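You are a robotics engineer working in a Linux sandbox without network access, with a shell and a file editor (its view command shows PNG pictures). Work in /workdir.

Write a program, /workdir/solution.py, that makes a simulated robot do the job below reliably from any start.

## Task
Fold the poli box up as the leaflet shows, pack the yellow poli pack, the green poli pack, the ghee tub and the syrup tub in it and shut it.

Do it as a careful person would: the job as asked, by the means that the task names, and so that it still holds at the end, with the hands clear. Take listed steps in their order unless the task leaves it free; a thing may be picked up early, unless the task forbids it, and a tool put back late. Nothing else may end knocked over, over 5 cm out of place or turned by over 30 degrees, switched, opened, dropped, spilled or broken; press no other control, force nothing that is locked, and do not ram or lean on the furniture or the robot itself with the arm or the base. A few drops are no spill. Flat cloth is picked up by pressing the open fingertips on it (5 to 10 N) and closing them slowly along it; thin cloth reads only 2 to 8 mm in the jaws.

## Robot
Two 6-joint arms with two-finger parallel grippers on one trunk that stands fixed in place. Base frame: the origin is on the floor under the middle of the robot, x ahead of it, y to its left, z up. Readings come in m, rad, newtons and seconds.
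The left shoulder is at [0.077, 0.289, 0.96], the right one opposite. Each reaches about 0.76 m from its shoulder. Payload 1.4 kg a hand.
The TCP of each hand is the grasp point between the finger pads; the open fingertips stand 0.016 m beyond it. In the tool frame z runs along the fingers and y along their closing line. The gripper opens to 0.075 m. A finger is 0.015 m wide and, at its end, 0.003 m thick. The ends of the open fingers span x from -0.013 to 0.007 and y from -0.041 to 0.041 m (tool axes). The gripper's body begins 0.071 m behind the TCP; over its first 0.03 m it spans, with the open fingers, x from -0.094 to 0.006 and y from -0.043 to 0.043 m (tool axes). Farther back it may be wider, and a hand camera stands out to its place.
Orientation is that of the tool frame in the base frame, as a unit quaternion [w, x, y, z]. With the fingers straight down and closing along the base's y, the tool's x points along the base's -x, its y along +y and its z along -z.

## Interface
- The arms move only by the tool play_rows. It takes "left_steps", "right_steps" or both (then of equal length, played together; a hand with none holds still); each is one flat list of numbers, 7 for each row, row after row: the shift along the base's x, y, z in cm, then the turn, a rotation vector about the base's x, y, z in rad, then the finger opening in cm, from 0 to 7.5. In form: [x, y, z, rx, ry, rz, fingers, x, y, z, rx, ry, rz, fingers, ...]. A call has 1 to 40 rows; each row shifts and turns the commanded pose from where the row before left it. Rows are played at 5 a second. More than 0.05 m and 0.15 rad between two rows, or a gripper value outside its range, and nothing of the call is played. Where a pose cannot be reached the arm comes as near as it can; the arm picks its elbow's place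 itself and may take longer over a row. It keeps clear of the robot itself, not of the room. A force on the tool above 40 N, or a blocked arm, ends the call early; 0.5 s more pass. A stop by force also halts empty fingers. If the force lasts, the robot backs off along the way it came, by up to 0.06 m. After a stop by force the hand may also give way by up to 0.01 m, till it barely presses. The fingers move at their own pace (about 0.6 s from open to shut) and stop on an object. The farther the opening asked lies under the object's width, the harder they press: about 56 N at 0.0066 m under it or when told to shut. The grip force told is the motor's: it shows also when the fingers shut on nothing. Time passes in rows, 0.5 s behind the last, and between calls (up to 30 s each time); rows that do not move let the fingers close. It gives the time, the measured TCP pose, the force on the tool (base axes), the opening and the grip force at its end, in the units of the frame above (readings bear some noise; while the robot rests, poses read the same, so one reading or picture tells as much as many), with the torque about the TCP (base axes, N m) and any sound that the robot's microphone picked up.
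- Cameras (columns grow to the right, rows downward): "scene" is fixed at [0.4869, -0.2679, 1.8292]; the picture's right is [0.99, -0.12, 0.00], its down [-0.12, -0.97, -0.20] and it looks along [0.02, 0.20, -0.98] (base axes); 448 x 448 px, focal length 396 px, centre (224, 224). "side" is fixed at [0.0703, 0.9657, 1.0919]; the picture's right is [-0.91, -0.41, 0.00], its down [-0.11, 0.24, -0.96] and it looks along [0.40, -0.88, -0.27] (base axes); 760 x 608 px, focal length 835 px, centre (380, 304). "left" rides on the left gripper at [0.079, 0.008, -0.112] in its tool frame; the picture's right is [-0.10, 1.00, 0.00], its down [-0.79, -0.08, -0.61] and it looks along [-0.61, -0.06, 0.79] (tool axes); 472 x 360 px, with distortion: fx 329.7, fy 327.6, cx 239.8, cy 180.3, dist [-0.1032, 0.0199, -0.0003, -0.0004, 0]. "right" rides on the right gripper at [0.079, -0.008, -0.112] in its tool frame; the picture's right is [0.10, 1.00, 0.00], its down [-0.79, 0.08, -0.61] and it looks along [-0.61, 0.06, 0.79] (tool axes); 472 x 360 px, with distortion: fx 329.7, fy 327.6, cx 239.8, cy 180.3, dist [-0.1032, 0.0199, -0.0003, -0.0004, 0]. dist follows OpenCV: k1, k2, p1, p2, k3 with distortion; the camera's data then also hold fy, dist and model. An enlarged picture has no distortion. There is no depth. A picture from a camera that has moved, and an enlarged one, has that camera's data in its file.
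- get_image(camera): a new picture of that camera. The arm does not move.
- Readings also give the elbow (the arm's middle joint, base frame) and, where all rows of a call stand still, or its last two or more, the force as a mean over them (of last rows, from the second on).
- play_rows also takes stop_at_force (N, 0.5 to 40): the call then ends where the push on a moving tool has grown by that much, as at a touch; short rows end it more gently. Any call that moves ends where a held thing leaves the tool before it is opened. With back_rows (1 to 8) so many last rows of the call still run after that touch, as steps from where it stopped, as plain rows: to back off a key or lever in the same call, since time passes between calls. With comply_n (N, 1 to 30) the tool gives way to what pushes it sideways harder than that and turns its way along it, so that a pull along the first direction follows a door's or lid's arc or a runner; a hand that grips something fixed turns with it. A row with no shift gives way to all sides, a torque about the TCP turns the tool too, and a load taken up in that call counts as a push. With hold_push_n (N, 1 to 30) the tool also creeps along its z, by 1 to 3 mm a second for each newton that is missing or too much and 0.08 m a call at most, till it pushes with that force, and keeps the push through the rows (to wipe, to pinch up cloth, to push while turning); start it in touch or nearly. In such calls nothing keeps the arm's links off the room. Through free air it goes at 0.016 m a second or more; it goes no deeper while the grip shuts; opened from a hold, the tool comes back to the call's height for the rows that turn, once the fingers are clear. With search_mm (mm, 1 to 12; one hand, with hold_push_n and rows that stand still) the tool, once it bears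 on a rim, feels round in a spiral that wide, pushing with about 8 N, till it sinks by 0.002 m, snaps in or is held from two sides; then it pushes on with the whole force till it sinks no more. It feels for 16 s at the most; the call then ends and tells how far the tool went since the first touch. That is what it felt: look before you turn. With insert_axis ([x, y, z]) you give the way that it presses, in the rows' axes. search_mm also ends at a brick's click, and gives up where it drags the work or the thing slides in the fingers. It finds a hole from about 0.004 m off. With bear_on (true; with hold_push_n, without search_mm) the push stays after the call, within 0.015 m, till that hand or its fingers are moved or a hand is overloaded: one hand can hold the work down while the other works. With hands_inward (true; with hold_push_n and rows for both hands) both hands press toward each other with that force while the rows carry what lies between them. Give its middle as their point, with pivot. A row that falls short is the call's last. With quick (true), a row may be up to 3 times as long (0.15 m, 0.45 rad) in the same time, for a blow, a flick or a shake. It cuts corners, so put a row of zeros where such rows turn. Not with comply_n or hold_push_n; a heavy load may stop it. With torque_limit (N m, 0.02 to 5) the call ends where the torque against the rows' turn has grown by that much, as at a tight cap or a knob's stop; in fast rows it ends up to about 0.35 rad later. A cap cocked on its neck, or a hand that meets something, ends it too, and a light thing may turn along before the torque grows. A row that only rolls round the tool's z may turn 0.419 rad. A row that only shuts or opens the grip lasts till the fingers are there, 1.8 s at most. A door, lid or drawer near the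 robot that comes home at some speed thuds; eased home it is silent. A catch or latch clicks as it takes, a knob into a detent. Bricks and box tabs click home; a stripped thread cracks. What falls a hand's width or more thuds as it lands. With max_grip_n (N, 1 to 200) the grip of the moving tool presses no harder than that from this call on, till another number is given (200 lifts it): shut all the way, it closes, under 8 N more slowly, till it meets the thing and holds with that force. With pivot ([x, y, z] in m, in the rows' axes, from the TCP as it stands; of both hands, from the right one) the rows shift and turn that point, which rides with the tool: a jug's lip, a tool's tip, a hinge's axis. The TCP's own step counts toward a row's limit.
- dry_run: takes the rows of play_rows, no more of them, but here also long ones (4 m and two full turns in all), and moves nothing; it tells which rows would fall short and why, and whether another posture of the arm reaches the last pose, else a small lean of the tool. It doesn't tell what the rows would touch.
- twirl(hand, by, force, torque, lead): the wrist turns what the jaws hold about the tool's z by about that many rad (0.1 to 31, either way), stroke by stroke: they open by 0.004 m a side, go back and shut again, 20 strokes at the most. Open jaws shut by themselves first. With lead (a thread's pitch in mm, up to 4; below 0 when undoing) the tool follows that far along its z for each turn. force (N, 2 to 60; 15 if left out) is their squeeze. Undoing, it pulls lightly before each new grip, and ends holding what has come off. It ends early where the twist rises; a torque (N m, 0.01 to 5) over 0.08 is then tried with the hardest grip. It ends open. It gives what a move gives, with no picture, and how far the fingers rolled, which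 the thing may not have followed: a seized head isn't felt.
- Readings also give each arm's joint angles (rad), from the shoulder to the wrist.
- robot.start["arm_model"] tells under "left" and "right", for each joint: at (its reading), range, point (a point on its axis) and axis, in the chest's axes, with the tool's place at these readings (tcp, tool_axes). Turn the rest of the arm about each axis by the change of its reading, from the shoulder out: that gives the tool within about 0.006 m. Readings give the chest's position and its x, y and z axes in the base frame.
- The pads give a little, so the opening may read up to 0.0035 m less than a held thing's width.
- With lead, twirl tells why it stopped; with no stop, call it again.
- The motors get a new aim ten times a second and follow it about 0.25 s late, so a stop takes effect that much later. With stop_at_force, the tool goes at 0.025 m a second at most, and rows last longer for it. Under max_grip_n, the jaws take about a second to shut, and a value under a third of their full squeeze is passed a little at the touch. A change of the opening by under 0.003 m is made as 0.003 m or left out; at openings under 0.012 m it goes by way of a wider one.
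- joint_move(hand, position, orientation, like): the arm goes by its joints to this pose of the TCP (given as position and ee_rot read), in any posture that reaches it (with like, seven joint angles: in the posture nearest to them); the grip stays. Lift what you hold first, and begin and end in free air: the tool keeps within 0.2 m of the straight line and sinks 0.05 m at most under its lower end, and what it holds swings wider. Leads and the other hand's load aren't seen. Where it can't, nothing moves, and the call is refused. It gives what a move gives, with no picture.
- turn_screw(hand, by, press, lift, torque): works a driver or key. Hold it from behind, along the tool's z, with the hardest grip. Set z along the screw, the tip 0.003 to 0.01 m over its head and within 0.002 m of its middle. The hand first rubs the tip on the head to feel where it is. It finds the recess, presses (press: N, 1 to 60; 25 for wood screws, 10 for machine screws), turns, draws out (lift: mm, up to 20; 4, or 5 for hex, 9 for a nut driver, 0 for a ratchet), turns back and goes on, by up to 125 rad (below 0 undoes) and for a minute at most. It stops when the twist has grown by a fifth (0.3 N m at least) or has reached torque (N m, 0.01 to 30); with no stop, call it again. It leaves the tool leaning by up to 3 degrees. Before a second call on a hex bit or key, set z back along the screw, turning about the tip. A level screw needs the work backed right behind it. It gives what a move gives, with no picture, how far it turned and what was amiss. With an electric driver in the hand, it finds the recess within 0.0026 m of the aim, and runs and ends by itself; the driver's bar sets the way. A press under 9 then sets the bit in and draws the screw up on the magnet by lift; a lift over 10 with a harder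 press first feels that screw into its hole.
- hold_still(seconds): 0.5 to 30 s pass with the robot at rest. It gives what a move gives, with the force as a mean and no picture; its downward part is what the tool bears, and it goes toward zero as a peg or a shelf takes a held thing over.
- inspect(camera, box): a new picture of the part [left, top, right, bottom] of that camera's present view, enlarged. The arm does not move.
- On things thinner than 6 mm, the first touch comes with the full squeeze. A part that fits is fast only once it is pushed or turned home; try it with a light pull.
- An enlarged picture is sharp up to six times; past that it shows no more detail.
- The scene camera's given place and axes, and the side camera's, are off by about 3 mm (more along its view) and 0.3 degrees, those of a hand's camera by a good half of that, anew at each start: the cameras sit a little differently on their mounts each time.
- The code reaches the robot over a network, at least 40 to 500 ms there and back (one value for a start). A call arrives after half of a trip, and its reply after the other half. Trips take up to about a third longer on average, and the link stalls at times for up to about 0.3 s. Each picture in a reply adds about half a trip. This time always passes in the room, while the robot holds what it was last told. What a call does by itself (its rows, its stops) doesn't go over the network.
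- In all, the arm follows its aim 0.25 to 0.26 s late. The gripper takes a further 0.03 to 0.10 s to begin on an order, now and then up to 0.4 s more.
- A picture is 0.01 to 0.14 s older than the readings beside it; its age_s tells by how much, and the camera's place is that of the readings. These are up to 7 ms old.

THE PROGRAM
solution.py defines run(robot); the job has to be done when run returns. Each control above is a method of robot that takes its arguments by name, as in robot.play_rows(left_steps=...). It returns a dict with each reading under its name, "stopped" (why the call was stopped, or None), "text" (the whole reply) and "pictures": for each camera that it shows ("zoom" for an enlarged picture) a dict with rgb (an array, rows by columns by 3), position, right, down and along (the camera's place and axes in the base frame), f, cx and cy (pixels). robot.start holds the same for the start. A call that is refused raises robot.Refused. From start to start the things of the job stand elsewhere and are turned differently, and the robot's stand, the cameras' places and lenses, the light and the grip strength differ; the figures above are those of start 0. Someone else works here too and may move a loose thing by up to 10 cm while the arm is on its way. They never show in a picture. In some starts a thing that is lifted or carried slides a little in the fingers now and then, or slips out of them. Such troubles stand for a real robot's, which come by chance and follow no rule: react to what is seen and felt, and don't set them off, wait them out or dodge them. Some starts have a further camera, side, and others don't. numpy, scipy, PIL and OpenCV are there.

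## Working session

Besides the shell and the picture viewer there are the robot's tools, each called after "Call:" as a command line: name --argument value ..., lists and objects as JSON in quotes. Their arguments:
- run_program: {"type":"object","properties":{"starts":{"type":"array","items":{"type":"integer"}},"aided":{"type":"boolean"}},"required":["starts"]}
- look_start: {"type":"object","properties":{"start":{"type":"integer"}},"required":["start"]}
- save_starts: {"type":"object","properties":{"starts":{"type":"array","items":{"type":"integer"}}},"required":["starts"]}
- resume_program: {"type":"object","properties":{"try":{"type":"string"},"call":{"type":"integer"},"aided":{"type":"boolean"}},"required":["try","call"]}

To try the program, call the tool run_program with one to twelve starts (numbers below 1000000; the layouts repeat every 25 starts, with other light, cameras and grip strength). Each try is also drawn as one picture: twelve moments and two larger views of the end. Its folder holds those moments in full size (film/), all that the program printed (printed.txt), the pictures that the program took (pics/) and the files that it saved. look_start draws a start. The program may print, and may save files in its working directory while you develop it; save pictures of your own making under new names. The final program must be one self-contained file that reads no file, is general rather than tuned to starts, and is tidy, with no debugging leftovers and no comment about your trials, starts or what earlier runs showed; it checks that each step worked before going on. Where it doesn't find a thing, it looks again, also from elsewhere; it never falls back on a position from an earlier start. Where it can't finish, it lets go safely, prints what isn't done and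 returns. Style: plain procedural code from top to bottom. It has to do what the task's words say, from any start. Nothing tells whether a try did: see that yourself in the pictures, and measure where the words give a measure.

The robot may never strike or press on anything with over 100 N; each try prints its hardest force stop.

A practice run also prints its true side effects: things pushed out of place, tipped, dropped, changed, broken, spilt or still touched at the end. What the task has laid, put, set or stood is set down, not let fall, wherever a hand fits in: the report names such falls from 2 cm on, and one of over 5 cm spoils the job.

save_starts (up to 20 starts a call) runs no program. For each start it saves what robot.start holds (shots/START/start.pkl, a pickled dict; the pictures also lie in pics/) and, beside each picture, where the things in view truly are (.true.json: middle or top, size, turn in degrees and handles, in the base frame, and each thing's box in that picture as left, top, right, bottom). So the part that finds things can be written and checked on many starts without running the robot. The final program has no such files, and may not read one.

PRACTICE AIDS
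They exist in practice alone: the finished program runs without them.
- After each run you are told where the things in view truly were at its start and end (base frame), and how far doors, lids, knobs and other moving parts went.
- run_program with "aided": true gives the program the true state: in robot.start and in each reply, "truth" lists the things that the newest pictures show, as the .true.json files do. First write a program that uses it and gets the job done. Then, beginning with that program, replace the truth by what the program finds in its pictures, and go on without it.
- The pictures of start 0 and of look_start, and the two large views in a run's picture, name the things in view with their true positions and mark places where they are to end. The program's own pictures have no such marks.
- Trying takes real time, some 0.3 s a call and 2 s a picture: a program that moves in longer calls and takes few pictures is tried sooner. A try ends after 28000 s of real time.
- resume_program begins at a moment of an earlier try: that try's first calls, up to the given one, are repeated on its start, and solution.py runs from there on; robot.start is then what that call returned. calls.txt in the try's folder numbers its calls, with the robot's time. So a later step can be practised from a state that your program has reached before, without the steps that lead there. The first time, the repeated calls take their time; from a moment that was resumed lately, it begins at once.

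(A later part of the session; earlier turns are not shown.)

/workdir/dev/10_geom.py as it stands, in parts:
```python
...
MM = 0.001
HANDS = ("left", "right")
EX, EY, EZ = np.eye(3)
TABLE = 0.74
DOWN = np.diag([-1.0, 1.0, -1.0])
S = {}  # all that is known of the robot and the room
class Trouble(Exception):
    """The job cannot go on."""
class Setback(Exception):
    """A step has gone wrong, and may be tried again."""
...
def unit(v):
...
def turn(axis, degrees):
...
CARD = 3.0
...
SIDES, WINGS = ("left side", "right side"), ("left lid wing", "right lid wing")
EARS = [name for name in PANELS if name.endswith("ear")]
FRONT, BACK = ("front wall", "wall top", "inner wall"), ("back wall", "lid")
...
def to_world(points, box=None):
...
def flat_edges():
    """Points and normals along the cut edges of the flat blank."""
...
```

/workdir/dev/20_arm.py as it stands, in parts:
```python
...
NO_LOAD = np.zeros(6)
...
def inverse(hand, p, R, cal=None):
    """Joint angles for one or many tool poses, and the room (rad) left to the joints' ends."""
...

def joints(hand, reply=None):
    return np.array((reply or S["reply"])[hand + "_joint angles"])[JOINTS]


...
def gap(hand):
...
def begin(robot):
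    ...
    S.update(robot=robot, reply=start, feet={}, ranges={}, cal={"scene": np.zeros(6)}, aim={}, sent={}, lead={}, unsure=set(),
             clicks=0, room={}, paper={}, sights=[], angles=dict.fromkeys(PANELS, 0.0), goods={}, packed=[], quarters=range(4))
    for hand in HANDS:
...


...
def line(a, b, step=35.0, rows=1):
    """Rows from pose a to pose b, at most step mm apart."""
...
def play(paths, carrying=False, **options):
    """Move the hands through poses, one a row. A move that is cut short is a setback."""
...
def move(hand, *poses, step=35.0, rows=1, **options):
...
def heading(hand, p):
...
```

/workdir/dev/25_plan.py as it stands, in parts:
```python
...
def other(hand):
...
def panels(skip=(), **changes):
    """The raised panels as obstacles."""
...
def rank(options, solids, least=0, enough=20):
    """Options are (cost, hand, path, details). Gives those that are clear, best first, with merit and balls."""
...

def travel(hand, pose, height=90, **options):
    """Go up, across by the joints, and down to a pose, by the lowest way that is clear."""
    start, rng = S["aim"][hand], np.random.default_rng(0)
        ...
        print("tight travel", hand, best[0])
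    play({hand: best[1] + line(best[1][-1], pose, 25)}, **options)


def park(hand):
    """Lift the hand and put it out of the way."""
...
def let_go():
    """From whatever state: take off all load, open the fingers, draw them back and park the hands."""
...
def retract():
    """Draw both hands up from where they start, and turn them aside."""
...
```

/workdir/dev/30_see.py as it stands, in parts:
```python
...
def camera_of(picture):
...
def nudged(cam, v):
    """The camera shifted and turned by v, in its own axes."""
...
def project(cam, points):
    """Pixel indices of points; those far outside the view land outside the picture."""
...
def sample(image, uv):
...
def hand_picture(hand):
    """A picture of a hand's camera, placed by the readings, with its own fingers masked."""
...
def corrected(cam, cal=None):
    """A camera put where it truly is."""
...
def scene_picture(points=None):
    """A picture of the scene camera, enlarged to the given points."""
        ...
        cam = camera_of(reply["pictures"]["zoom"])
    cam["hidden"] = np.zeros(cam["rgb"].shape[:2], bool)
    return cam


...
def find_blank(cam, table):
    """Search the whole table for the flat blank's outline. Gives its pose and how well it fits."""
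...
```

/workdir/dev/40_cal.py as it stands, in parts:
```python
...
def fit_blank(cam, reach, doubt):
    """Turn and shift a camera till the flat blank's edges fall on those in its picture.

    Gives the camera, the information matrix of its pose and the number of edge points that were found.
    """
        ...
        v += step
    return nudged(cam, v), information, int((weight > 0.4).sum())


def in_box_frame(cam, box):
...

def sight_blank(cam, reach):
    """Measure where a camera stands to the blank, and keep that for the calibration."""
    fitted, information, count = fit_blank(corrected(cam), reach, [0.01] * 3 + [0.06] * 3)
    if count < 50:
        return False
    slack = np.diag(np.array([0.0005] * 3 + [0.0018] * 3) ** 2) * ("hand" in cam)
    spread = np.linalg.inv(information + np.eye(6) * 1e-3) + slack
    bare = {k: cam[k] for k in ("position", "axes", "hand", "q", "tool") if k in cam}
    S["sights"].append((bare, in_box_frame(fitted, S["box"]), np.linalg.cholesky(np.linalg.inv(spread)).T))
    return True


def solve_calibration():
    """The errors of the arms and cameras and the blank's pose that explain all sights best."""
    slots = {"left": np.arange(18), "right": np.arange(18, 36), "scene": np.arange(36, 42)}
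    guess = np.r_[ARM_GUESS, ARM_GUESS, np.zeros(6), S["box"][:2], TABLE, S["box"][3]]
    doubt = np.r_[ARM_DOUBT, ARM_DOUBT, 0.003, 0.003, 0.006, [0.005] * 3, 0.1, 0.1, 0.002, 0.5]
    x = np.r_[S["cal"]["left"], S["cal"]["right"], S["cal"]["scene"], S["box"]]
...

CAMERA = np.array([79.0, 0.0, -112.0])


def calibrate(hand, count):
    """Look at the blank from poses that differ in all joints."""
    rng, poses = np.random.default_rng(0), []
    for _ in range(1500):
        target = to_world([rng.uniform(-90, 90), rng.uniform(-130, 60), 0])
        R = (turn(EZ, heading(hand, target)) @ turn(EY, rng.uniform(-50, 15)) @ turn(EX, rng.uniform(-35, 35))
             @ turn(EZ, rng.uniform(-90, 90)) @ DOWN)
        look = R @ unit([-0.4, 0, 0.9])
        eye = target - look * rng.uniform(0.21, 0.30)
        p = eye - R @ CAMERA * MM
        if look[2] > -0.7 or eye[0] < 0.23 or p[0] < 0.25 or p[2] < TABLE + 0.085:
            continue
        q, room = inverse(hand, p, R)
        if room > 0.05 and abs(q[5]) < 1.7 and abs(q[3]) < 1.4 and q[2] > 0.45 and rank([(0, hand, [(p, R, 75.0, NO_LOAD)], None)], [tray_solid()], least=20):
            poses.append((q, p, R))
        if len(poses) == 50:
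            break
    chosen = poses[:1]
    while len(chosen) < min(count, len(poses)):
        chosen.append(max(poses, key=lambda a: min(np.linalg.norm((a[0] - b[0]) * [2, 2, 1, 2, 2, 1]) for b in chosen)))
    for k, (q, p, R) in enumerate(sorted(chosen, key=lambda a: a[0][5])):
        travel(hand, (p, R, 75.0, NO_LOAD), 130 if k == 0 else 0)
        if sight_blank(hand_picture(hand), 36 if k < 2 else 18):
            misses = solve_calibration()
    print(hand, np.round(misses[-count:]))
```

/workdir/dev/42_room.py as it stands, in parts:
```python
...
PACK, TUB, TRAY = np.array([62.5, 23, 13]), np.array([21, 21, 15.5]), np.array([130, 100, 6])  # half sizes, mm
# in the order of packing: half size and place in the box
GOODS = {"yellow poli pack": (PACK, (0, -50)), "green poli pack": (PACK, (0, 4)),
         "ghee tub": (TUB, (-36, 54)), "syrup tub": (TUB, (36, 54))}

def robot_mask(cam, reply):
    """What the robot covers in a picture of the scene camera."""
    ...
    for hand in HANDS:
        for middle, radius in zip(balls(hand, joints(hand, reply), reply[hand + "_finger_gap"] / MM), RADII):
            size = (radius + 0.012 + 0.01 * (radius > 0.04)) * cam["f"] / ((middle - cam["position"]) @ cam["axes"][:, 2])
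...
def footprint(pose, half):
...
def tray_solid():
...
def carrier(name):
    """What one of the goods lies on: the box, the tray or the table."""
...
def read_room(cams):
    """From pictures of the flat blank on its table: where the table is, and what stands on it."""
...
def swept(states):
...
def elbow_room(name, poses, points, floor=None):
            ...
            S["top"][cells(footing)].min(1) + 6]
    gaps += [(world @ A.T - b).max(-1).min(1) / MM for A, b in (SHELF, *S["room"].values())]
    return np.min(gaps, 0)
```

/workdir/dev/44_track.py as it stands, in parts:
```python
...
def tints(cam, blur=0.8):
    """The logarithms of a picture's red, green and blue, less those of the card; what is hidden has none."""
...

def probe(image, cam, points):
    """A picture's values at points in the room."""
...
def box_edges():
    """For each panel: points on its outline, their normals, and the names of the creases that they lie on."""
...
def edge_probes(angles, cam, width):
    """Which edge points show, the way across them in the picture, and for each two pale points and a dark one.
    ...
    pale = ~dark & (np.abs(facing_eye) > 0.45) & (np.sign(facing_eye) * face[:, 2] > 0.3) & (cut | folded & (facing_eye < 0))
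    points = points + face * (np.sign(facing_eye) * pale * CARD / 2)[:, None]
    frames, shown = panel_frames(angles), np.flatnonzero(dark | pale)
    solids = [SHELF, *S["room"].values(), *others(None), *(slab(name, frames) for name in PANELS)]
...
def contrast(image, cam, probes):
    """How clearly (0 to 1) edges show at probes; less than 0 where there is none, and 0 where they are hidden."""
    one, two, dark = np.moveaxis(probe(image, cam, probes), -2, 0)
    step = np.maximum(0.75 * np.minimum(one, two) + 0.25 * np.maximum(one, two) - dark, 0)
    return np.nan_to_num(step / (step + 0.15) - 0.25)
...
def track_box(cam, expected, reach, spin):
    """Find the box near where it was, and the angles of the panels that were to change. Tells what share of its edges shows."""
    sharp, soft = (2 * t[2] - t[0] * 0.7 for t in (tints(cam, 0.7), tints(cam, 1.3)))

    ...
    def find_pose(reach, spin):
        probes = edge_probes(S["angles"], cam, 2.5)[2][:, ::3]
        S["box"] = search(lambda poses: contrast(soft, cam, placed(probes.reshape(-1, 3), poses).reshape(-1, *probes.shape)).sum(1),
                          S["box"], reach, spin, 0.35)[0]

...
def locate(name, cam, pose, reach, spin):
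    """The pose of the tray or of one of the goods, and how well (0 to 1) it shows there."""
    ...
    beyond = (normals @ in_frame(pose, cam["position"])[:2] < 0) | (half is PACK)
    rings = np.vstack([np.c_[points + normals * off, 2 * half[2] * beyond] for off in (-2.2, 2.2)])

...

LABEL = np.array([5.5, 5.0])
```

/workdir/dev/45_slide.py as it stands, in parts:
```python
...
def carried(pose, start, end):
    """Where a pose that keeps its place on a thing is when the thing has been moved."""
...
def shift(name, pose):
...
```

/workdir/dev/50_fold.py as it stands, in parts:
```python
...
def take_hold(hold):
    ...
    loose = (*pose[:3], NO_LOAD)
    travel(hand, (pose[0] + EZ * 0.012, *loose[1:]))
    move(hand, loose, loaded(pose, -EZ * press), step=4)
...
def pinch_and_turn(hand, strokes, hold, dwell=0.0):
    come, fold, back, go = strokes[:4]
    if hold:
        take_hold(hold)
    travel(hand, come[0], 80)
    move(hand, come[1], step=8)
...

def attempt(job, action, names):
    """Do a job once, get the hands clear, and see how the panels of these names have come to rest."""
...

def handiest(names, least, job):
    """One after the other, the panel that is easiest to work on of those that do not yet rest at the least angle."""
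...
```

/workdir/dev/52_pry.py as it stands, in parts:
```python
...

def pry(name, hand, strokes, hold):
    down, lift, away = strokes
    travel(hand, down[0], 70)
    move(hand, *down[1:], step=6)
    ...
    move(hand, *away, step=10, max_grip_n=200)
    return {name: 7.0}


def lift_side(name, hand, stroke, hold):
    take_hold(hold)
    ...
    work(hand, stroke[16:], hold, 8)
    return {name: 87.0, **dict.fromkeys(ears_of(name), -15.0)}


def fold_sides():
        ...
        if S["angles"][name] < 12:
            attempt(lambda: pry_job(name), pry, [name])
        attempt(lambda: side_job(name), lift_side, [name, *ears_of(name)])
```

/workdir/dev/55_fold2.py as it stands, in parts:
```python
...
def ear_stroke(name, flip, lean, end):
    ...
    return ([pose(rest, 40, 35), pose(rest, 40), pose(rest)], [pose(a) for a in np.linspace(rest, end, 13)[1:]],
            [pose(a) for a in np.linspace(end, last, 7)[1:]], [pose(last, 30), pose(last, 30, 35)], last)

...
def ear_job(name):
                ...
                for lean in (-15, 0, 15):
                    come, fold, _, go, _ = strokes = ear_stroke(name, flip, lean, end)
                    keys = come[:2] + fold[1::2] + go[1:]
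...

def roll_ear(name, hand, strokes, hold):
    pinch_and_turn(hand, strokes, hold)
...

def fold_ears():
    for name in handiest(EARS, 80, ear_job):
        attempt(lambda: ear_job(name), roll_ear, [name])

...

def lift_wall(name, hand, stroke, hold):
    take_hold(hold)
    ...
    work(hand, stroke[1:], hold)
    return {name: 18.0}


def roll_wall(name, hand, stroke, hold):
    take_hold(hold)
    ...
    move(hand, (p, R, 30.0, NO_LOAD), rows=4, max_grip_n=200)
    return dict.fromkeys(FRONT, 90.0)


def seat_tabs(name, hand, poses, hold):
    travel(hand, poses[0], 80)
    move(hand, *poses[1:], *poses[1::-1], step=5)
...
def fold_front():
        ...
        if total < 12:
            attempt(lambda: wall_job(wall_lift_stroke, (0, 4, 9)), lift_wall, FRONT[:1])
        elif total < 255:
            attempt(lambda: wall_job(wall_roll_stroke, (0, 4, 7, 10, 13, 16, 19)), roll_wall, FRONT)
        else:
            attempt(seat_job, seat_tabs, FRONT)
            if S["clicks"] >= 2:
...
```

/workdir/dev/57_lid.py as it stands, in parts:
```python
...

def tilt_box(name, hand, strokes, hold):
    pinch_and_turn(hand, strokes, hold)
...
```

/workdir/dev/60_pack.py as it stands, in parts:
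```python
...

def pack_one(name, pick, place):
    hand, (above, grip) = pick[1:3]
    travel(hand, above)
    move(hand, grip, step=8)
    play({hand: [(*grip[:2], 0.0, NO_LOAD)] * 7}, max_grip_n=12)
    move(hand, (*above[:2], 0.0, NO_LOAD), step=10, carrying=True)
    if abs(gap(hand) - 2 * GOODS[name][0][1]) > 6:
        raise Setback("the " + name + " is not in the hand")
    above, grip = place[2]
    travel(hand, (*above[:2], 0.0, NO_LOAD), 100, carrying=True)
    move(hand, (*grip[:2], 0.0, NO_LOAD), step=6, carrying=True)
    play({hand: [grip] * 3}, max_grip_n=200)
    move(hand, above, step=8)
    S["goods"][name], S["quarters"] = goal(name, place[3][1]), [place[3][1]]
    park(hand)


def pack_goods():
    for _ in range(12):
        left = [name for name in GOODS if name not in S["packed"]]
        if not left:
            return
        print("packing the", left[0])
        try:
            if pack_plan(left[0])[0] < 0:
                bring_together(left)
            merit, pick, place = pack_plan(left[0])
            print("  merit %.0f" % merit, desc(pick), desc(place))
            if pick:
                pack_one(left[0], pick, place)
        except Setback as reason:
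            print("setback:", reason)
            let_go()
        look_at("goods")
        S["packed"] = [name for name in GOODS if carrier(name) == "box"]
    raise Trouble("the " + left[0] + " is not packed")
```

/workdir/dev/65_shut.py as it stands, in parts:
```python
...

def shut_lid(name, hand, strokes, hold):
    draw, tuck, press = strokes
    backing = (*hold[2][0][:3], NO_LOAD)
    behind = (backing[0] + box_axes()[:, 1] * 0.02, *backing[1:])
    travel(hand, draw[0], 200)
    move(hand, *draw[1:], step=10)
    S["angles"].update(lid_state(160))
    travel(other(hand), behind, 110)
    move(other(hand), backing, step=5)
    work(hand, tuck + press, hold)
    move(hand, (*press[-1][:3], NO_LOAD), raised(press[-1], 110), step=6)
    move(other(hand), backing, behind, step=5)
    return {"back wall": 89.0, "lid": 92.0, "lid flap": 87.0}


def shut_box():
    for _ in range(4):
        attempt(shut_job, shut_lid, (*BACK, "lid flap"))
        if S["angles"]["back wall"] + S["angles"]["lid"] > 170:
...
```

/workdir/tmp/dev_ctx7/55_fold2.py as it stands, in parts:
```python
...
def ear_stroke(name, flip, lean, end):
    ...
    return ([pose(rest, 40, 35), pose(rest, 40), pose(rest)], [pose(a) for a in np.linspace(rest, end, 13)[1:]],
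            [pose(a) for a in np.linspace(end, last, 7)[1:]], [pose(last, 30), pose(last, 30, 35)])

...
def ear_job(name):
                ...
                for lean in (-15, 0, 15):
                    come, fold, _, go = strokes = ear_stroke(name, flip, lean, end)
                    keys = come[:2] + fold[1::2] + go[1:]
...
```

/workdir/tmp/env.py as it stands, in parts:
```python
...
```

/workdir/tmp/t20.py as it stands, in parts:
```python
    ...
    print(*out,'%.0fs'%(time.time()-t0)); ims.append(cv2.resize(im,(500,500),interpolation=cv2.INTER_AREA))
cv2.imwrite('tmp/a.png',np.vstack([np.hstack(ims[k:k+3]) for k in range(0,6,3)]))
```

```bash
cd /workdir; python3 - <<'E'
s=open('dev/42_room.py').read()
s=s.replace("[(world @ A.T - b).max(-1).min(1) / MM for A, b in","[(A @ world.swapaxes(1, 2) - b[:, None]).max(1).min(1) / MM for A, b in")
open('dev/42_room.py','w').write(s)
E
cat > tmp/allideal.sh <<'E'
#!/bin/bash
# usage: allideal.sh FIRST LAST layouts...
cd /workdir; export OMP_NUM_THREADS=1; a=$1; b=$2; shift 2
printf '%s\n' "$@" | xargs -P 2 -I{} nice python3 tmp/ideal.py $a $b {} >/dev/null 2>&1
E
chmod +x tmp/allideal.sh; rm -f tmp/ideal/*; cp -r dev tmp/dev_snap 2>/dev/null; (tmp/allideal.sh 0 7 $(seq 0 24) &) ; 
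cat > tmp/t26.py <<'E'
exec(open('/workdir/tmp/env.py').read())
from PIL import Image
def load_pic(f):
    j=json.load(open(f+'.json')); j['rgb']=np.array(Image.open(f+'.png').convert('RGB')); return j
print({k:v for k,v in load_pic('runs/054_start0/pics/267_zoom').items() if k!='rgb'})
for f in sorted(glob.glob('runs/0[4-7]*_start0/pics/*zoom.json')):
    j=json.load(open(f))
    if j['position'][2]>1.5 and '053' not in f: print(f[5:8],f.split('/')[-1][:3],end='; ')
E
OMP_NUM_THREADS=1 python3 tmp/t26.py; ls runs/0[4-7]*_start0/state*
```

```text
{'position': [0.4869, -0.2679, 1.8292], 'right': [0.9926, -0.1217, 0.0], 'down': [-0.1192, -0.9729, -0.198], 'along': [0.0241, 0.1966, -0.9802], 'f': 954.6, 'cx': 370.9, 'cy': 308.3, 'age_s': 0.068}
050 180; 050 202; 050 223; 051 177; 051 194; 051 211; 051 228; 051 245; 052 246; 052 262; 052 307; 054 264; 054 267; 054 286; 054 295; 054 311; 054 319; 054 337; 055 339; 055 347; 056 349; 056 419; 057 403; 058 408; 058 409; 059 411; 059 420; 061 500; 062 501; 064 501; 064 509; 064 536; 066 563; 066 571; 070 652; 071 481; 071 507; 072 482; 072 508; 073 535; 073 544; 073 552; 073 616; 076 394; runs/047_start0/state_l.pkl
runs/047_start0/state_r.pkl
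runs/048_start0/state_l.pkl
runs/048_start0/state_pry.pkl
runs/048_start0/state_r.pkl
runs/049_start0/state_l.pkl
runs/049_start0/state_r.pkl
runs/050_start0/state_ears.pkl
runs/051_start0/state_ears.pkl
runs/052_start0/state_ears.pkl
runs/052_start0/state_lift.pkl
runs/052_start0/state_wall.pkl
runs/053_start0/state_cal.pkl
runs/054_start0/state_ears.pkl
runs/055_start0/state_fw0.pkl
runs/055_start0/state_fw1.pkl
runs/055_start0/state_fw2.pkl
runs/056_start0/state_fw1.pkl
runs/056_start0/state_fw2.pkl
runs/056_start0/state_fw3.pkl
runs/057_start0/state_fw2.pkl
runs/057_start0/state_fw3.pkl
runs/058_start0/state_fw3.pkl
runs/059_start0/state_lid.pkl
runs/059_start0/state_tilt.pkl
runs/060_start0/state_lid.pkl
runs/060_start0/state_tilt.pkl
runs/061_start0/state_right.pkl
runs/062_start0/state_flap.pkl
runs/062_start0/state_left.pkl
runs/064_start0/state_flap.pkl
runs/064_start0/state_left.pkl
runs/064_start0/state_swallow.pkl
runs/065_start0/state_swallow.pkl
runs/066_start0/state_tray.pkl
runs/069_start0/state_packed.pkl
runs/069_start0/state_tray.pkl
runs/070_start0/state_drawn.pkl
runs/070_start0/state_front.pkl
runs/071_start0/state_flap.pkl
runs/071_start0/state_wings.pkl
runs/072_start0/state_flap.pkl
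runs/072_start0/state_wings.pkl
runs/073_start0/state_drawn.pkl
runs/073_start0/state_front.pkl
runs/074_start0/state_pressed.pkl
```

```bash
cd /workdir; cat > tmp/vis.py <<'E'
from PIL import Image
def load_pic(f):
    j=json.load(open(f+'.json')); j['rgb']=np.array(Image.open(f+'.png').convert('RGB')); c=camera_of(j); c['hidden']=np.zeros(c['rgb'].shape[:2],bool); return c
def overlay(cam,size=500,tag=''):
    im=cv2.resize(cam['rgb'][...,::-1],None,fx=2,fy=2,interpolation=cv2.INTER_CUBIC); t=tints(cam,.7)
    shown,across,probes=edge_probes(S['angles'],cam,1.2); sc=contrast(edge_image(t),cam,to_world(probes))
    P=to_world((probes[0]+probes[1]+2*probes[2])/4)
    for uv,s in zip(project(cam,P)*2+.5,sc):
        if np.abs(uv).max()<5000: cv2.circle(im,uv.round().astype(int).tolist(),2,(0,200,0) if s>.1 else (255,0,0) if s==0 else (0,0,255),-1)
    im=cv2.resize(im,(size,size),interpolation=cv2.INTER_AREA); cv2.putText(im,tag,(3,14),0,.45,(255,0,255),1); return im
def grid(ims,n=3):
    ims=list(ims)
    while len(ims)%n: ims.append(ims[0]*0)
    cv2.imwrite('tmp/a.png',np.vstack([np.hstack(ims[k:k+n]) for k in range(0,len(ims),n)]))
def ang(A=None): return ' '.join('%s=%.0f'%(''.join(w[0] for w in k.split()).upper(),v) for k,v in (A or S['angles']).items() if abs(v)>.5)
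E
python3 - <<'E'
s=open('dev/44_track.py').read()
s=s.replace('''    sharp, soft = (2 * t[2] - t[0] * 0.7 for t in (tints(cam, 0.7), tints(cam, 1.3)))''','''    sharp, soft = edge_image(tints(cam, 0.7)), edge_image(tints(cam, 1.3))''')
s=s.replace('''def probe(''','''def edge_image(tint):
    return 1.6 * tint[2] - 0.6 * tint[0]


def probe(''')
open('dev/44_track.py','w').write(s)
E
cat > tmp/t26.py <<'E'
exec(open('/workdir/tmp/env.py').read()); exec(open('/workdir/tmp/vis.py').read())
ims=[]; rng=np.random.default_rng(1)
for st,pic,exp in [('054_start0/state_ears','054_start0/pics/337',EARS[:1]),('058_start0/state_fw3','058_start0/pics/409',FRONT),('059_start0/state_tilt','059_start0/pics/411',BACK),('059_start0/state_lid','059_start0/pics/420',BACK),('072_start0/state_wings','072_start0/pics/508',WINGS),('073_start0/state_front','073_start0/pics/616',['lid flap'])]:
    d=pickle.load(open(f'runs/{st}.pkl','rb'))[0]; S.clear(); S.update(d); S['paper']={'scene':np.array([245,243,220.])}; S['edges']=box_edges(); S.setdefault('goods',{}); S['room']={}
    cam=corrected(load_pic(f'runs/{pic}_zoom')); b0=S['box'].copy(); print(pic,ang())
    e={k:S['angles'][k]+8 for k in exp}; S['angles'].update({k:0 for k in exp}); S['box']=b0+rng.uniform(-1,1,4)*[.015,.015,0,.08]
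    t=time.time(); q=track_box(cam,e,.028,8); print('   q %.2f'%q,((S['box']-b0)*[1000,1000,0,57.3])[[0,1,3]],'      ',ang(),'%.1fs'%(time.time()-t)); ims.append(overlay(cam))
grid(ims)
E
OMP_NUM_THREADS=1 python3 tmp/t26.py
```

```text
054_start0/pics/337 LS=87 RS=86 LFE=84 RFE=84 LBE=84 RBE=85 BW=1
   q 0.86 [ 0.4 -1.5 -0.3]        LS=86 RS=86 LFE=84 RFE=84 LBE=85 RBE=85 BW=1 0.5s
058_start0/pics/409 LS=90 RS=89 LFE=90 RFE=90 LBE=84 RBE=85 FW=90 WT=79 IW=100
   q 0.73 [ 4.3 -5.5 -0.2]        LS=88 RS=88 LFE=90 RFE=90 LBE=84 RBE=85 FW=95 WT=79 IW=108 1.2s
059_start0/pics/411 LS=89 RS=89 LFE=90 RFE=90 LBE=84 RBE=84 FW=90 WT=79 IW=100 BW=32
   q 0.28 [ 13.3 -52.9  -8.4]        LS=89 RS=89 LFE=90 RFE=90 LBE=84 RBE=84 FW=90 WT=79 IW=100 BW=54 L=3 0.9s
059_start0/pics/420 LS=89 RS=89 LFE=90 RFE=90 LBE=84 RBE=84 FW=90 WT=79 IW=100 BW=21 L=17
   q 0.89 [8.4 3.3 1.5]        LS=86 RS=88 LFE=89 RFE=90 LBE=84 RBE=84 FW=90 WT=79 IW=100 BW=3 L=-3 0.9s
072_start0/pics/508 LS=89 RS=89 LFE=90 RFE=90 LBE=85 RBE=85 FW=90 WT=79 IW=100 BW=41 L=14 LLW=93 RLW=93 LF=-8
   q 0.16 [  8.2 -29.   -9.9]        LS=89 RS=89 LFE=90 RFE=89 LBE=85 RBE=85 FW=89 WT=79 IW=100 BW=40 L=14 LLW=34 RLW=60 LF=-8 1.0s
073_start0/pics/616 LS=89 RS=89 LFE=90 RFE=90 LBE=84 RBE=85 FW=90 WT=79 IW=100 BW=39 L=14 LLW=93 RLW=93 LF=50
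   q 0.80 [-0.9 -0.2 -0.4]        LS=93 RS=89 LFE=90 RFE=89 LBE=84 RBE=85 FW=89 WT=79 IW=100 BW=38 L=14 LLW=93 RLW=93 LF=57 0.5s
```

View /workdir/tmp/a.png

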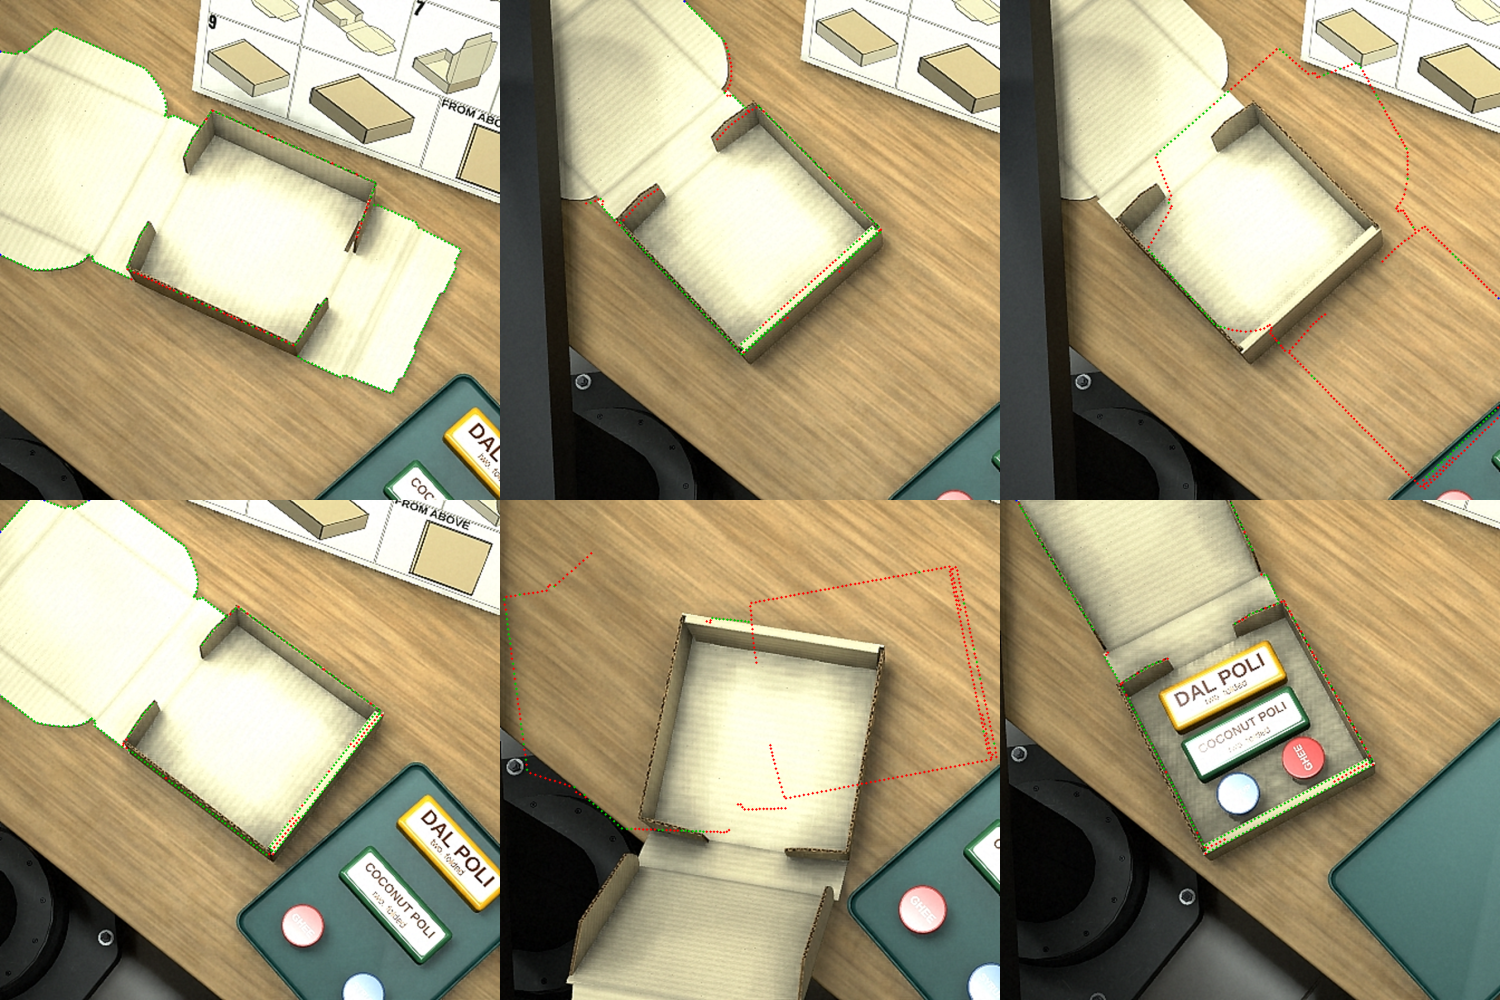

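```bash
cd /workdir; python3 - <<'E'
import cv2,numpy as np
a=cv2.imread('runs/073_start0/pics/535_zoom.png'); b=cv2.imread('runs/072_start0/pics/508_zoom.png')
f=lambda im:cv2.resize(im,None,fx=4,fy=4,interpolation=cv2.INTER_CUBIC)
A=f(a[90:290,180:360]); B=f(b[240:440,50:230])
cv2.imwrite('tmp/a.png',np.hstack([A,B]))
E
ls -la runs/074_start0/film | tail -4
```

```text
-rw-r--r-- 1 agent agent 197383 Jan  1  1970 08_1697s.png
-rw-r--r-- 1 agent agent 197383 Jan  1  1970 09_1697s.png
-rw-r--r-- 1 agent agent 234870 Jan  1  1970 10_1743s.png
-rw-r--r-- 1 agent agent 234870 Jan  1  1970 11_1743s.png
```

View /workdir/tmp/a.png

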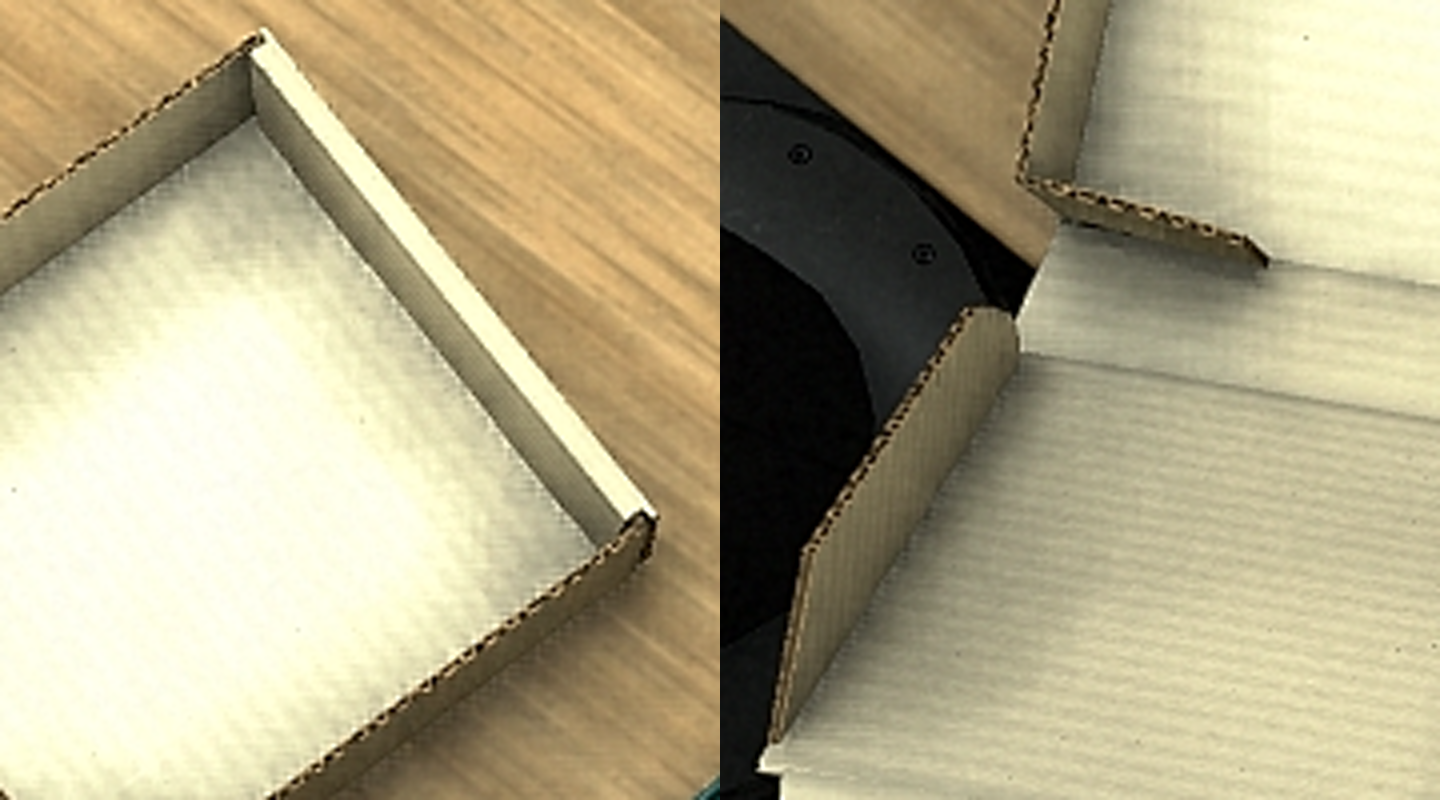

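View /workdir/runs/074_start0/pics/658_zoom.png

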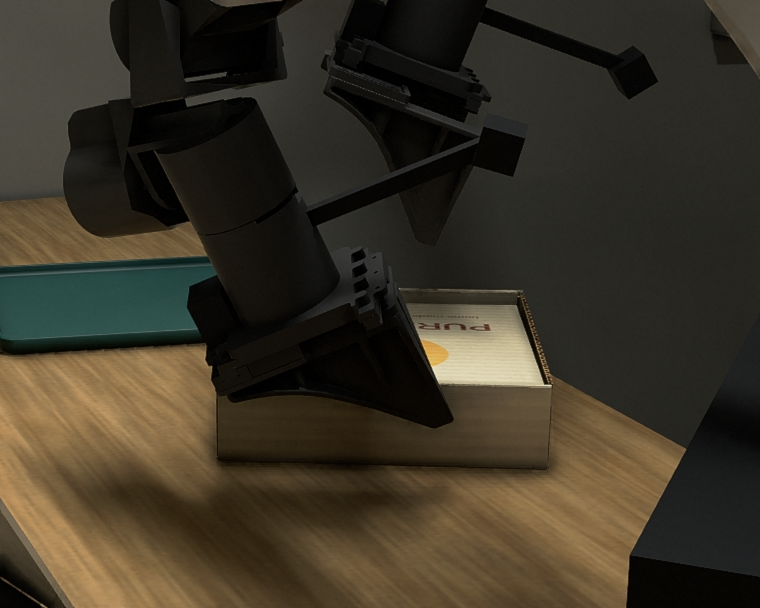

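```bash
cd /workdir; python3 - <<'E'
s=open('dev/44_track.py').read()
s=s.replace('''    points = points + face * (np.sign(facing_eye) * pale * CARD / 2)[:, None]
''','''    points = points + (face * np.sign(facing_eye)[:, None] + out * folded[:, None]) * (pale * CARD / 2)[:, None]
''')
s=s.replace('''    one, two, dark = np.moveaxis(probe(image, cam, probes), -2, 0)
''','''    values = probe(image, cam, probes)
    one, two, dark = np.moveaxis(values + np.roll(values, 1, -1), -2, 0) / 2  # neighbours even out the flutes
''')
s=s.replace('''probes = edge_probes(S["angles"], cam, 2.5)[2][:, ::3]
''','''probes = edge_probes(S["angles"], cam, 2.5)[2]
        probes = probes[:, np.arange(probes.shape[1]) % 12 < 4]
''')
s=s.replace('''np.c_[points + normals * off, 2 * half[2] * beyond] for off in (-2.2, 2.2)''','''np.c_[points + normals * off, np.where(beyond, 2 * half[2], 3)] for off in (-2.2, 2.2)''')
s=s.replace('''

LABEL = np.array([5.5, 5.0])
''','''

def surroundings(name, margin, expected={}):
    """Points that enclose a thing, with a margin (m)."""
    if name == "box":
        points = to_world(swept([{}, expected]))
    else:
        points = footprint(place_of(name), TRAY if name == "tray" else GOODS[name][0])
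    return np.vstack([points + (x, y, 0) for x in (-margin, margin) for y in (-margin, margin)])


def place_of(name):
    return S["goods"][name] if name in GOODS else S[name]


def views(name, expected):
    """Pictures to look for a thing in, each with the reach and spin of the search: first close, then wide, then from the hands."""
    yield corrected(scene_picture(surroundings(name, 0.02, expected))), 0.028, 10
    yield corrected(scene_picture(surroundings(name, 0.13, expected))), 0.14, 90 if name in GOODS else 36
    for hand in HANDS:
        for pose in viewpoints(hand, place_of(name), (0.27, 0.4), 2):
            travel(hand, pose, 130)
            cam = corrected(hand_picture(hand))
            park(hand)
            yield cam, 0.12, 90 if name in GOODS else 36


def measure(name, cam, reach, spin, expected={}):
    """Take note of where a picture shows a thing. Tells whether it does."""
    start, angles = place_of(name), dict(S["angles"])
    if name == "box":
        quality = track_box(cam, expected, reach, spin) - 0.3
        pose, S["box"] = S["box"], start
    else:
        pose, quality = locate(name, cam, start, reach, spin)
    noted(name, cam, pose, quality, expected)
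    if quality < 0.27:
        S["angles"] = angles
    elif name in GOODS:
        S["goods"][name] = pose
    else:
        shift(name, pose)
    return quality >= 0.27


def look_at(name, expected={}):
    """Measure anew where a thing is; of the box, also how the panels stand that were expected to change."""
    for cam, reach, spin in views(name, expected):
        if measure(name, cam, reach, spin, expected):
            if reach > 0.1:
                measure(name, *next(views(name, {})))
            return
    raise Trouble("the " + name + " is not to be seen")


def make_sure(name):
    """With a hand over it, see that nobody has moved the box or the tray."""
    cam = corrected(scene_picture(surroundings(name, 0.02)))
    if name == "box":
        probes = edge_probes(S["angles"], cam, 2.5)[2]
        scores = contrast(edge_image(tints(cam, 1.3)), cam, to_world(probes))
        gone = (scores < 0).sum() > 30 + (scores > 0).sum()
    else:
        gone = locate(name, cam, S[name], 0.008, 2)[1] < 0.15 and locate(name, cam, S[name], 0.11, 20)[1] > 0.3
    S["alarms"] = (S["alarms"] + 1) * gone
    if S["alarms"] == 1:
        raise Setback("the " + name + " has been moved")
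''')
open('dev/44_track.py','w').write(s)

s=open('dev/42_room.py').read()
s=s.replace('''# in the order of packing''','''LABEL = np.array([5.5, 5.0])  # the border about a pack's label
# in the order of packing''')
s=s.replace('def robot_mask(cam, reply):','def robot_mask(cam):').replace('''joints(hand, reply), reply[hand + "_finger_gap"] / MM)''','''joints(hand), gap(hand))''')
open('dev/42_room.py','w').write(s)
s=open('dev/20_arm.py').read()
s=s.replace('''def joints(hand, reply=None):
    return np.array((reply or S["reply"])[hand''','''def joints(hand):
    return np.array(S["reply"][hand''').replace("clicks=0, room","clicks=0, alarms=0, room")
open('dev/20_arm.py','w').write(s)
s=open('dev/30_see.py').read()
s=s.replace('''    cam["hidden"] = np.zeros(cam["rgb"].shape[:2], bool)
    return cam''','''    return dict(cam, hidden=robot_mask(cam))''')
open('dev/30_see.py','w').write(s)

s=open('dev/40_cal.py').read()
s=s.replace("Gives the camera, the information matrix of its pose and the number of edge points that were found.","Gives the camera, the information matrix of its pose and the share of the edge points in view that were found.")
s=s.replace('''    return nudged(cam, v), information, int((weight > 0.4).sum())''','''    in_view = ((uv > 0) & (uv < size - 1)).all(1) & (sample(cam["hidden"].astype(np.uint8), uv) == 0)
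    return nudged(cam, v), information, (weight > 0.4).sum() / max(in_view.sum(), 90)''')
old=s[s.index('def sight_blank'):s.index('def solve_cal')]
s=s.replace(old,'''def sight_blank(cam, reach):
    """Measure where a camera stands to the blank, and keep that for the calibration. Tells whether the blank shows."""
    fitted, information, share = fit_blank(corrected(cam), reach, [0.01] * 3 + [0.06] * 3)
    print("  sight %.2f" % share, end="")
    if share < 0.55:
        return False
    slack = np.diag(np.array([0.0005] * 3 + [0.0018] * 3) ** 2) * ("hand" in cam)
    spread = np.linalg.inv(information + np.eye(6) * 1e-3) + slack
    bare = {k: cam[k] for k in ("position", "axes", "hand", "q", "tool") if k in cam}
    S["sights"].append((bare, in_box_frame(fitted, S["box"]), np.linalg.cholesky(np.linalg.inv(spread)).T))
    card = to_world(S["flat edges"][0] - 8 * S["flat edges"][1])
    S["paper"][cam.get("hand", "scene")] = [
        np.nanmedian(probe(np.where(cam["hidden"], np.nan, np.float32(channel)), fitted, card)) for channel in np.moveaxis(cam["rgb"], -1, 0)]
    return True


''')
s=s.replace('''np.arange(18), "right": np.arange(18, 36), "scene": np.arange(36, 42)}''','''np.arange(23), "right": np.arange(23, 46), "scene": np.arange(46, 52)}''').replace("x[42:]","x[52:]").replace("42:46","52:56")
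old=s[s.index('CAMERA = np'):]
s=s.replace(old,'''CAMERA = np.array([79.0, 0.0, -112.0])


def viewpoints(hand, thing, distances, count):
    """Poses, differing in all joints, from which a hand's camera looks at a thing."""
    rng, poses = np.random.default_rng(0), []
    solids = [tray_solid(), *panels()]
    for _ in range(1500):
        target = to_world([rng.uniform(-90, 90), rng.uniform(-130, 60), 0], thing)
        R = (turn(EZ, heading(hand, target)) @ turn(EY, rng.uniform(-50, 15)) @ turn(EX, rng.uniform(-35, 35))
             @ turn(EZ, rng.uniform(-90, 90)) @ DOWN)
        look = R @ unit([-0.4, 0, 0.9])
        eye = target - look * rng.uniform(*distances)
        pose = eye - R @ CAMERA * MM, R, 75.0, NO_LOAD
        if look[2] > -0.7 or eye[0] < 0.23 or pose[0][0] < 0.25 or pose[0][2] < TABLE + 0.085:
            continue
        q, room = inverse(hand, *pose[:2])
        if room > 0.05 and abs(q[5]) < 1.7 and abs(q[3]) < 1.4 and q[2] > 0.45 and rank([(0, hand, [pose], None)], solids, least=20):
            poses.append((q, pose))
        if len(poses) == 50:
            break
    chosen = poses[:1]
    while len(chosen) < min(count, len(poses)):
        chosen.append(max(poses, key=lambda a: min(np.linalg.norm((a[0] - b[0]) * [2, 2, 1, 2, 2, 1]) for b in chosen)))
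    return [pose for _, pose in sorted(chosen, key=lambda a: a[0][5])]


def calibrate(overview):
    """Let both hands look at the flat blank, and work out the errors. Tells whether all sights agree."""
    S["sights"], pictures = [], [overview]
    if not sight_blank(overview, 12):
        return False
    solve_calibration()
    for hand in HANDS:
        for k, pose in enumerate(viewpoints(hand, S["box"], (0.21, 0.3), 7)):
            travel(hand, pose, 130 if k == 0 else 0)
            pictures.append(hand_picture(hand))
            if sight_blank(pictures[-1], 48 if k < 3 else 24):
                solve_calibration()
        park(hand)
    S["sights"] = []
    if not sight_blank(scene_picture(surroundings("box", 0.01)), 4):
        return False
    for picture in pictures[1:]:
        sight_blank(picture, 12)
    misses = solve_calibration()
    print(np.round(misses))
    good = [sight[0].get("hand") for sight, miss in zip(S["sights"], misses) if miss < 8]
    return all(good.count(hand) >= 4 for hand in HANDS)
''')
open('dev/40_cal.py','w').write(s)

s=open('dev/25_plan.py').read()
s=s.replace('''def travel(hand, pose, height=90, **options):
    """Go up, across by the joints, and down to a pose, by the lowest way that is clear."""''','''def travel(hand, pose, height=90, thing=None, **options):
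    """Go up, across by the joints, and down to a pose, by the lowest way that is clear, if the thing is still there."""''')
s=s.replace('''    play({hand: best[1] + line(best[1][-1], pose, 25)}, **options)''','''    if thing:
        play({hand: best[1]})
        make_sure(thing)
    play({hand: best[1] * (not thing) + line(best[1][-1], pose, 25)}, **options)''')
open('dev/25_plan.py','w').write(s)

s=open('dev/50_fold.py').read()
s=s.replace("travel(hand, (pose[0] + EZ * 0.012, *loose[1:]))",'travel(hand, (pose[0] + EZ * 0.012, *loose[1:]), 90, "box")')
s=s.replace("travel(hand, come[0], 80)",'travel(hand, come[0], 80, None if hold else "box")')
old=s[s.index('def attempt('):s.index('def handiest')]
s=s.replace(old,'''def attempt(job, action, expected, good=50):
    """Do a job once, get the hands clear, and see how near the panels have come to the angles that are expected."""
    print(action.__name__, expected)
    try:
        (_, hand, _, strokes), hold = ready(job, good)
        action(hand, strokes, hold)
        park(hand)
        park(other(hand))
    except Setback as reason:
        print("setback:", reason)
        let_go()
    look_at("box", expected)


''')
open('dev/50_fold.py','w').write(s)

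s=open('dev/52_pry.py').read()
s=s.replace("def pry(name, hand,","def pry(hand,").replace("def lift_side(name, hand,","def lift_side(hand,").replace("travel(hand, down[0], 70)",'travel(hand, down[0], 70, "box")')
s=s.replace('''    return {name: 7.0}
''','').replace('''    return {name: 87.0, **dict.fromkeys(ears_of(name), -15.0)}
''','')
s=s.replace('''            attempt(lambda: pry_job(name), pry, [name])
        attempt(lambda: side_job(name), lift_side, [name, *ears_of(name)])''','''            S["angles"][name] = 0.0
            attempt(lambda: pry_job(name), pry, {})
            S["angles"][name] = 7.0
        attempt(lambda: side_job(name), lift_side, {name: 87.0, **dict.fromkeys(ears_of(name), -15.0)}, 42)''')
open('dev/52_pry.py','w').write(s)

s=open('dev/55_fold2.py').read()
old=s[s.index('def roll_ear'):s.index('def fold_ears')]
s=s.replace(old,'').replace("roll_ear, [name])","pinch_and_turn, {name: 84.0})")
s=s.replace("[pose(last, 30), pose(last, 30, 35)], last)","[pose(last, 30), pose(last, 30, 35)])").replace("come, fold, _, go, _ = strokes","come, fold, _, go = strokes")
for f in ('lift_wall','roll_wall','seat_tabs'): s=s.replace(f"def {f}(name, ",f"def {f}(")
s=s.replace("    return {name: 18.0}\n","").replace("    return dict.fromkeys(FRONT, 90.0)\n","").replace("travel(hand, poses[0], 80)",'travel(hand, poses[0], 80, "box")')
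s=s.replace("lift_wall, FRONT[:1])",'lift_wall, {"front wall": 18.0})').replace("roll_wall, FRONT)","roll_wall, dict.fromkeys(FRONT, 90.0))").replace("seat_tabs, FRONT)","seat_tabs, dict.fromkeys(FRONT, 90.0))")
open('dev/55_fold2.py','w').write(s)
s=open('dev/50_fold.py').read().replace("strokes[:4]","strokes")
open('dev/50_fold.py','w').write(s)

s=open('dev/57_lid.py').read()
old=s[s.index('def tilt_box'):]
s=s.replace(old,'''def push_lid(hand, strokes, hold):
    push, back = strokes
    take_hold(hold)
    travel(hand, push[0], 110)
    work(hand, push[1:] + back, hold, 10)


def roll_wing(hand, strokes, hold):
    pinch_and_turn(hand, strokes, hold, 5.0)


def fold_lid():
    for name in handiest(["back wall"], 14, None):
        attempt(tilt_job, pinch_and_turn, {name: 22.0, "lid": 0.0})
    for name in handiest(["back wall"], 32, None):
        attempt(lid_job, push_lid, {name: 40.0, "lid": 16.0}, 42)
    for name in handiest(WINGS, 89, wing_job):
        attempt(lambda: wing_job(name), roll_wing, {name: 93.0, "lid flap": -7.0})
    for name in handiest(["lid flap"], 43, None):
        attempt(flap_job, pinch_and_turn, {name: 50.0})
''')
open('dev/57_lid.py','w').write(s)

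s=open('dev/45_slide.py').read()
s=s.replace('''    travel(hand, above)
    move(hand, grip, step=8)''','''    travel(hand, above, 90, name)
    move(hand, grip, step=8)''')
open('dev/45_slide.py','w').write(s)

s=open('dev/65_shut.py').read()
s=s.replace("def shut_lid(name, hand","def shut_lid(hand").replace('''    return {"back wall": 89.0, "lid": 92.0, "lid flap": 87.0}\n''','').replace('''shut_lid, (*BACK, "lid flap"))''','''shut_lid, {"back wall": 89.0, "lid": 92.0, "lid flap": 87.0}, 44)''')
s=s.replace("travel(hand, draw[0], 200)",'travel(hand, draw[0], 200, "box")')
s=s.replace('''    S["angles"].update(lid_state(160))
    travel(other(hand), behind, 110)
''','''    S["angles"].update(lid_state(160))
    travel(other(hand), behind, 110)
    S["angles"] = rest
''').replace('''    backing = (*hold[2][0][:3], NO_LOAD)''','''    backing, rest = (*hold[2][0][:3], NO_LOAD), dict(S["angles"])''')
open('dev/65_shut.py','w').write(s)

s=open('dev/60_pack.py').read()
old=s[s.index('def pack_one'):]
s=s.replace(old,'''def pack_one(name, pick, place):
    hand, start = pick[1], S["goods"][name]
    travel(hand, pick[2][0])
    if not measure(name, corrected(hand_picture(hand)), 0.016, 8):
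        raise Setback("the " + name + " is not where it was")
    above, grip = (carried(pose, start, S["goods"][name]) for pose in pick[2])
    move(hand, above, grip, step=8)
    play({hand: [(*grip[:2], 0.0, NO_LOAD)] * 7}, max_grip_n=12)
    move(hand, (*above[:2], 0.0, NO_LOAD), step=10, carrying=True)
    if abs(gap(hand) - 2 * GOODS[name][0][1]) > 6:
        raise Setback("the " + name + " is not in the hand")
    above, grip = place[2]
    travel(hand, (*above[:2], 0.0, NO_LOAD), 100, carrying=True)
    S["goods"][name], S["quarters"] = goal(name, place[3][1]), [place[3][1]]
    move(hand, (*grip[:2], 0.0, NO_LOAD), step=6, carrying=True)
    play({hand: [grip] * 3}, max_grip_n=200)
    move(hand, above, step=8)
    park(hand)


def in_place(name):
    off = S["goods"][name] - goal(name, S["quarters"][0])
    return np.linalg.norm(off[:2]) < 0.016 and (GOODS[name][0] is TUB or abs(np.sin(off[3])) < 0.2)


def pack_goods():
    for name in GOODS:
        for _ in range(5):
            print("packing the", name)
            try:
                look_at(name)
                if pack_plan(name)[0] < 0:
                    bring_together([k for k in GOODS if k not in S["packed"]])
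                    look_at(name)
                merit, pick, place = pack_plan(name)
                print("  merit %.0f" % merit, desc(pick), desc(place))
                if pick:
                    pack_one(name, pick, place)
            except Setback as reason:
                print("setback:", reason)
                let_go()
                look_at("tray")
            look_at("box")
            look_at(name)
            if in_place(name):
                break
        if carrier(name) != "box":
            raise Trouble("the " + name + " is not packed")
        S["packed"].append(name)
''')
open('dev/60_pack.py','w').write(s)
open('dev/70_run.py','w').write('''

# ---------------------------------------------------------------- the job

def survey():
    """Find the blank, the tray, the goods and what else is on the table, and calibrate the arms and cameras."""
    first = camera_of(S["robot"].start["pictures"]["scene"])
    cams = [dict(first, hidden=robot_mask(first))]
    S["flat edges"], S["edges"] = flat_edges(), box_edges()
    retract()
    for _ in range(4):
        S["scene"] = scene_picture()
        cams.append(S["scene"])
        S["box"] = find_blank(corrected(S["scene"]), TABLE)[0]
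        read_room(cams)
        try:
            if calibrate(scene_picture(surroundings("box", 0.01))):
                break
        except Setback as reason:
            print("setback:", reason)
            let_go()
        cams = []
    else:
        raise Trouble("the flat blank cannot be measured")
    read_room([corrected(cam) for cam in cams])
    look_at("tray")
    S["home"] = S["tray"]
    cam = corrected(scene_picture(surroundings("tray", 0.01)))
    for name in GOODS:
        S["goods"][name] = S["tray"] + [0, 0, 0.004, 0]
        if not measure(name, cam, 0.13, 90):
            look_at(name)


STEPS = {"look round": survey, "fold up the sides": fold_sides, "fold in the ears": fold_ears, "lock the front wall": fold_front,
         "fold the lid": fold_lid, "pack the goods": pack_goods, "shut the box": shut_box}


def run(robot):
    begin(robot)
    left = list(STEPS)
    try:
        while left:
            STEPS[left[0]]()
            left.pop(0)
    except (Trouble, Setback, robot.Refused) as reason:
        print("Stopped, as", reason, "- not done:", ", ".join(left))
    try:
        let_go()
        if "home" in S:
            tray_home()
    except (Trouble, Setback, robot.Refused) as reason:
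        print("Not tidied up:", reason)
''')
E
tail -qn 1 tmp/ideal/*.txt
```

```text
DONE 0
DONE 1
DONE 2
TROUBLE the left side will not stay folded
DONE 4
packing the yellow poli pack
packing the yellow poli pack
```

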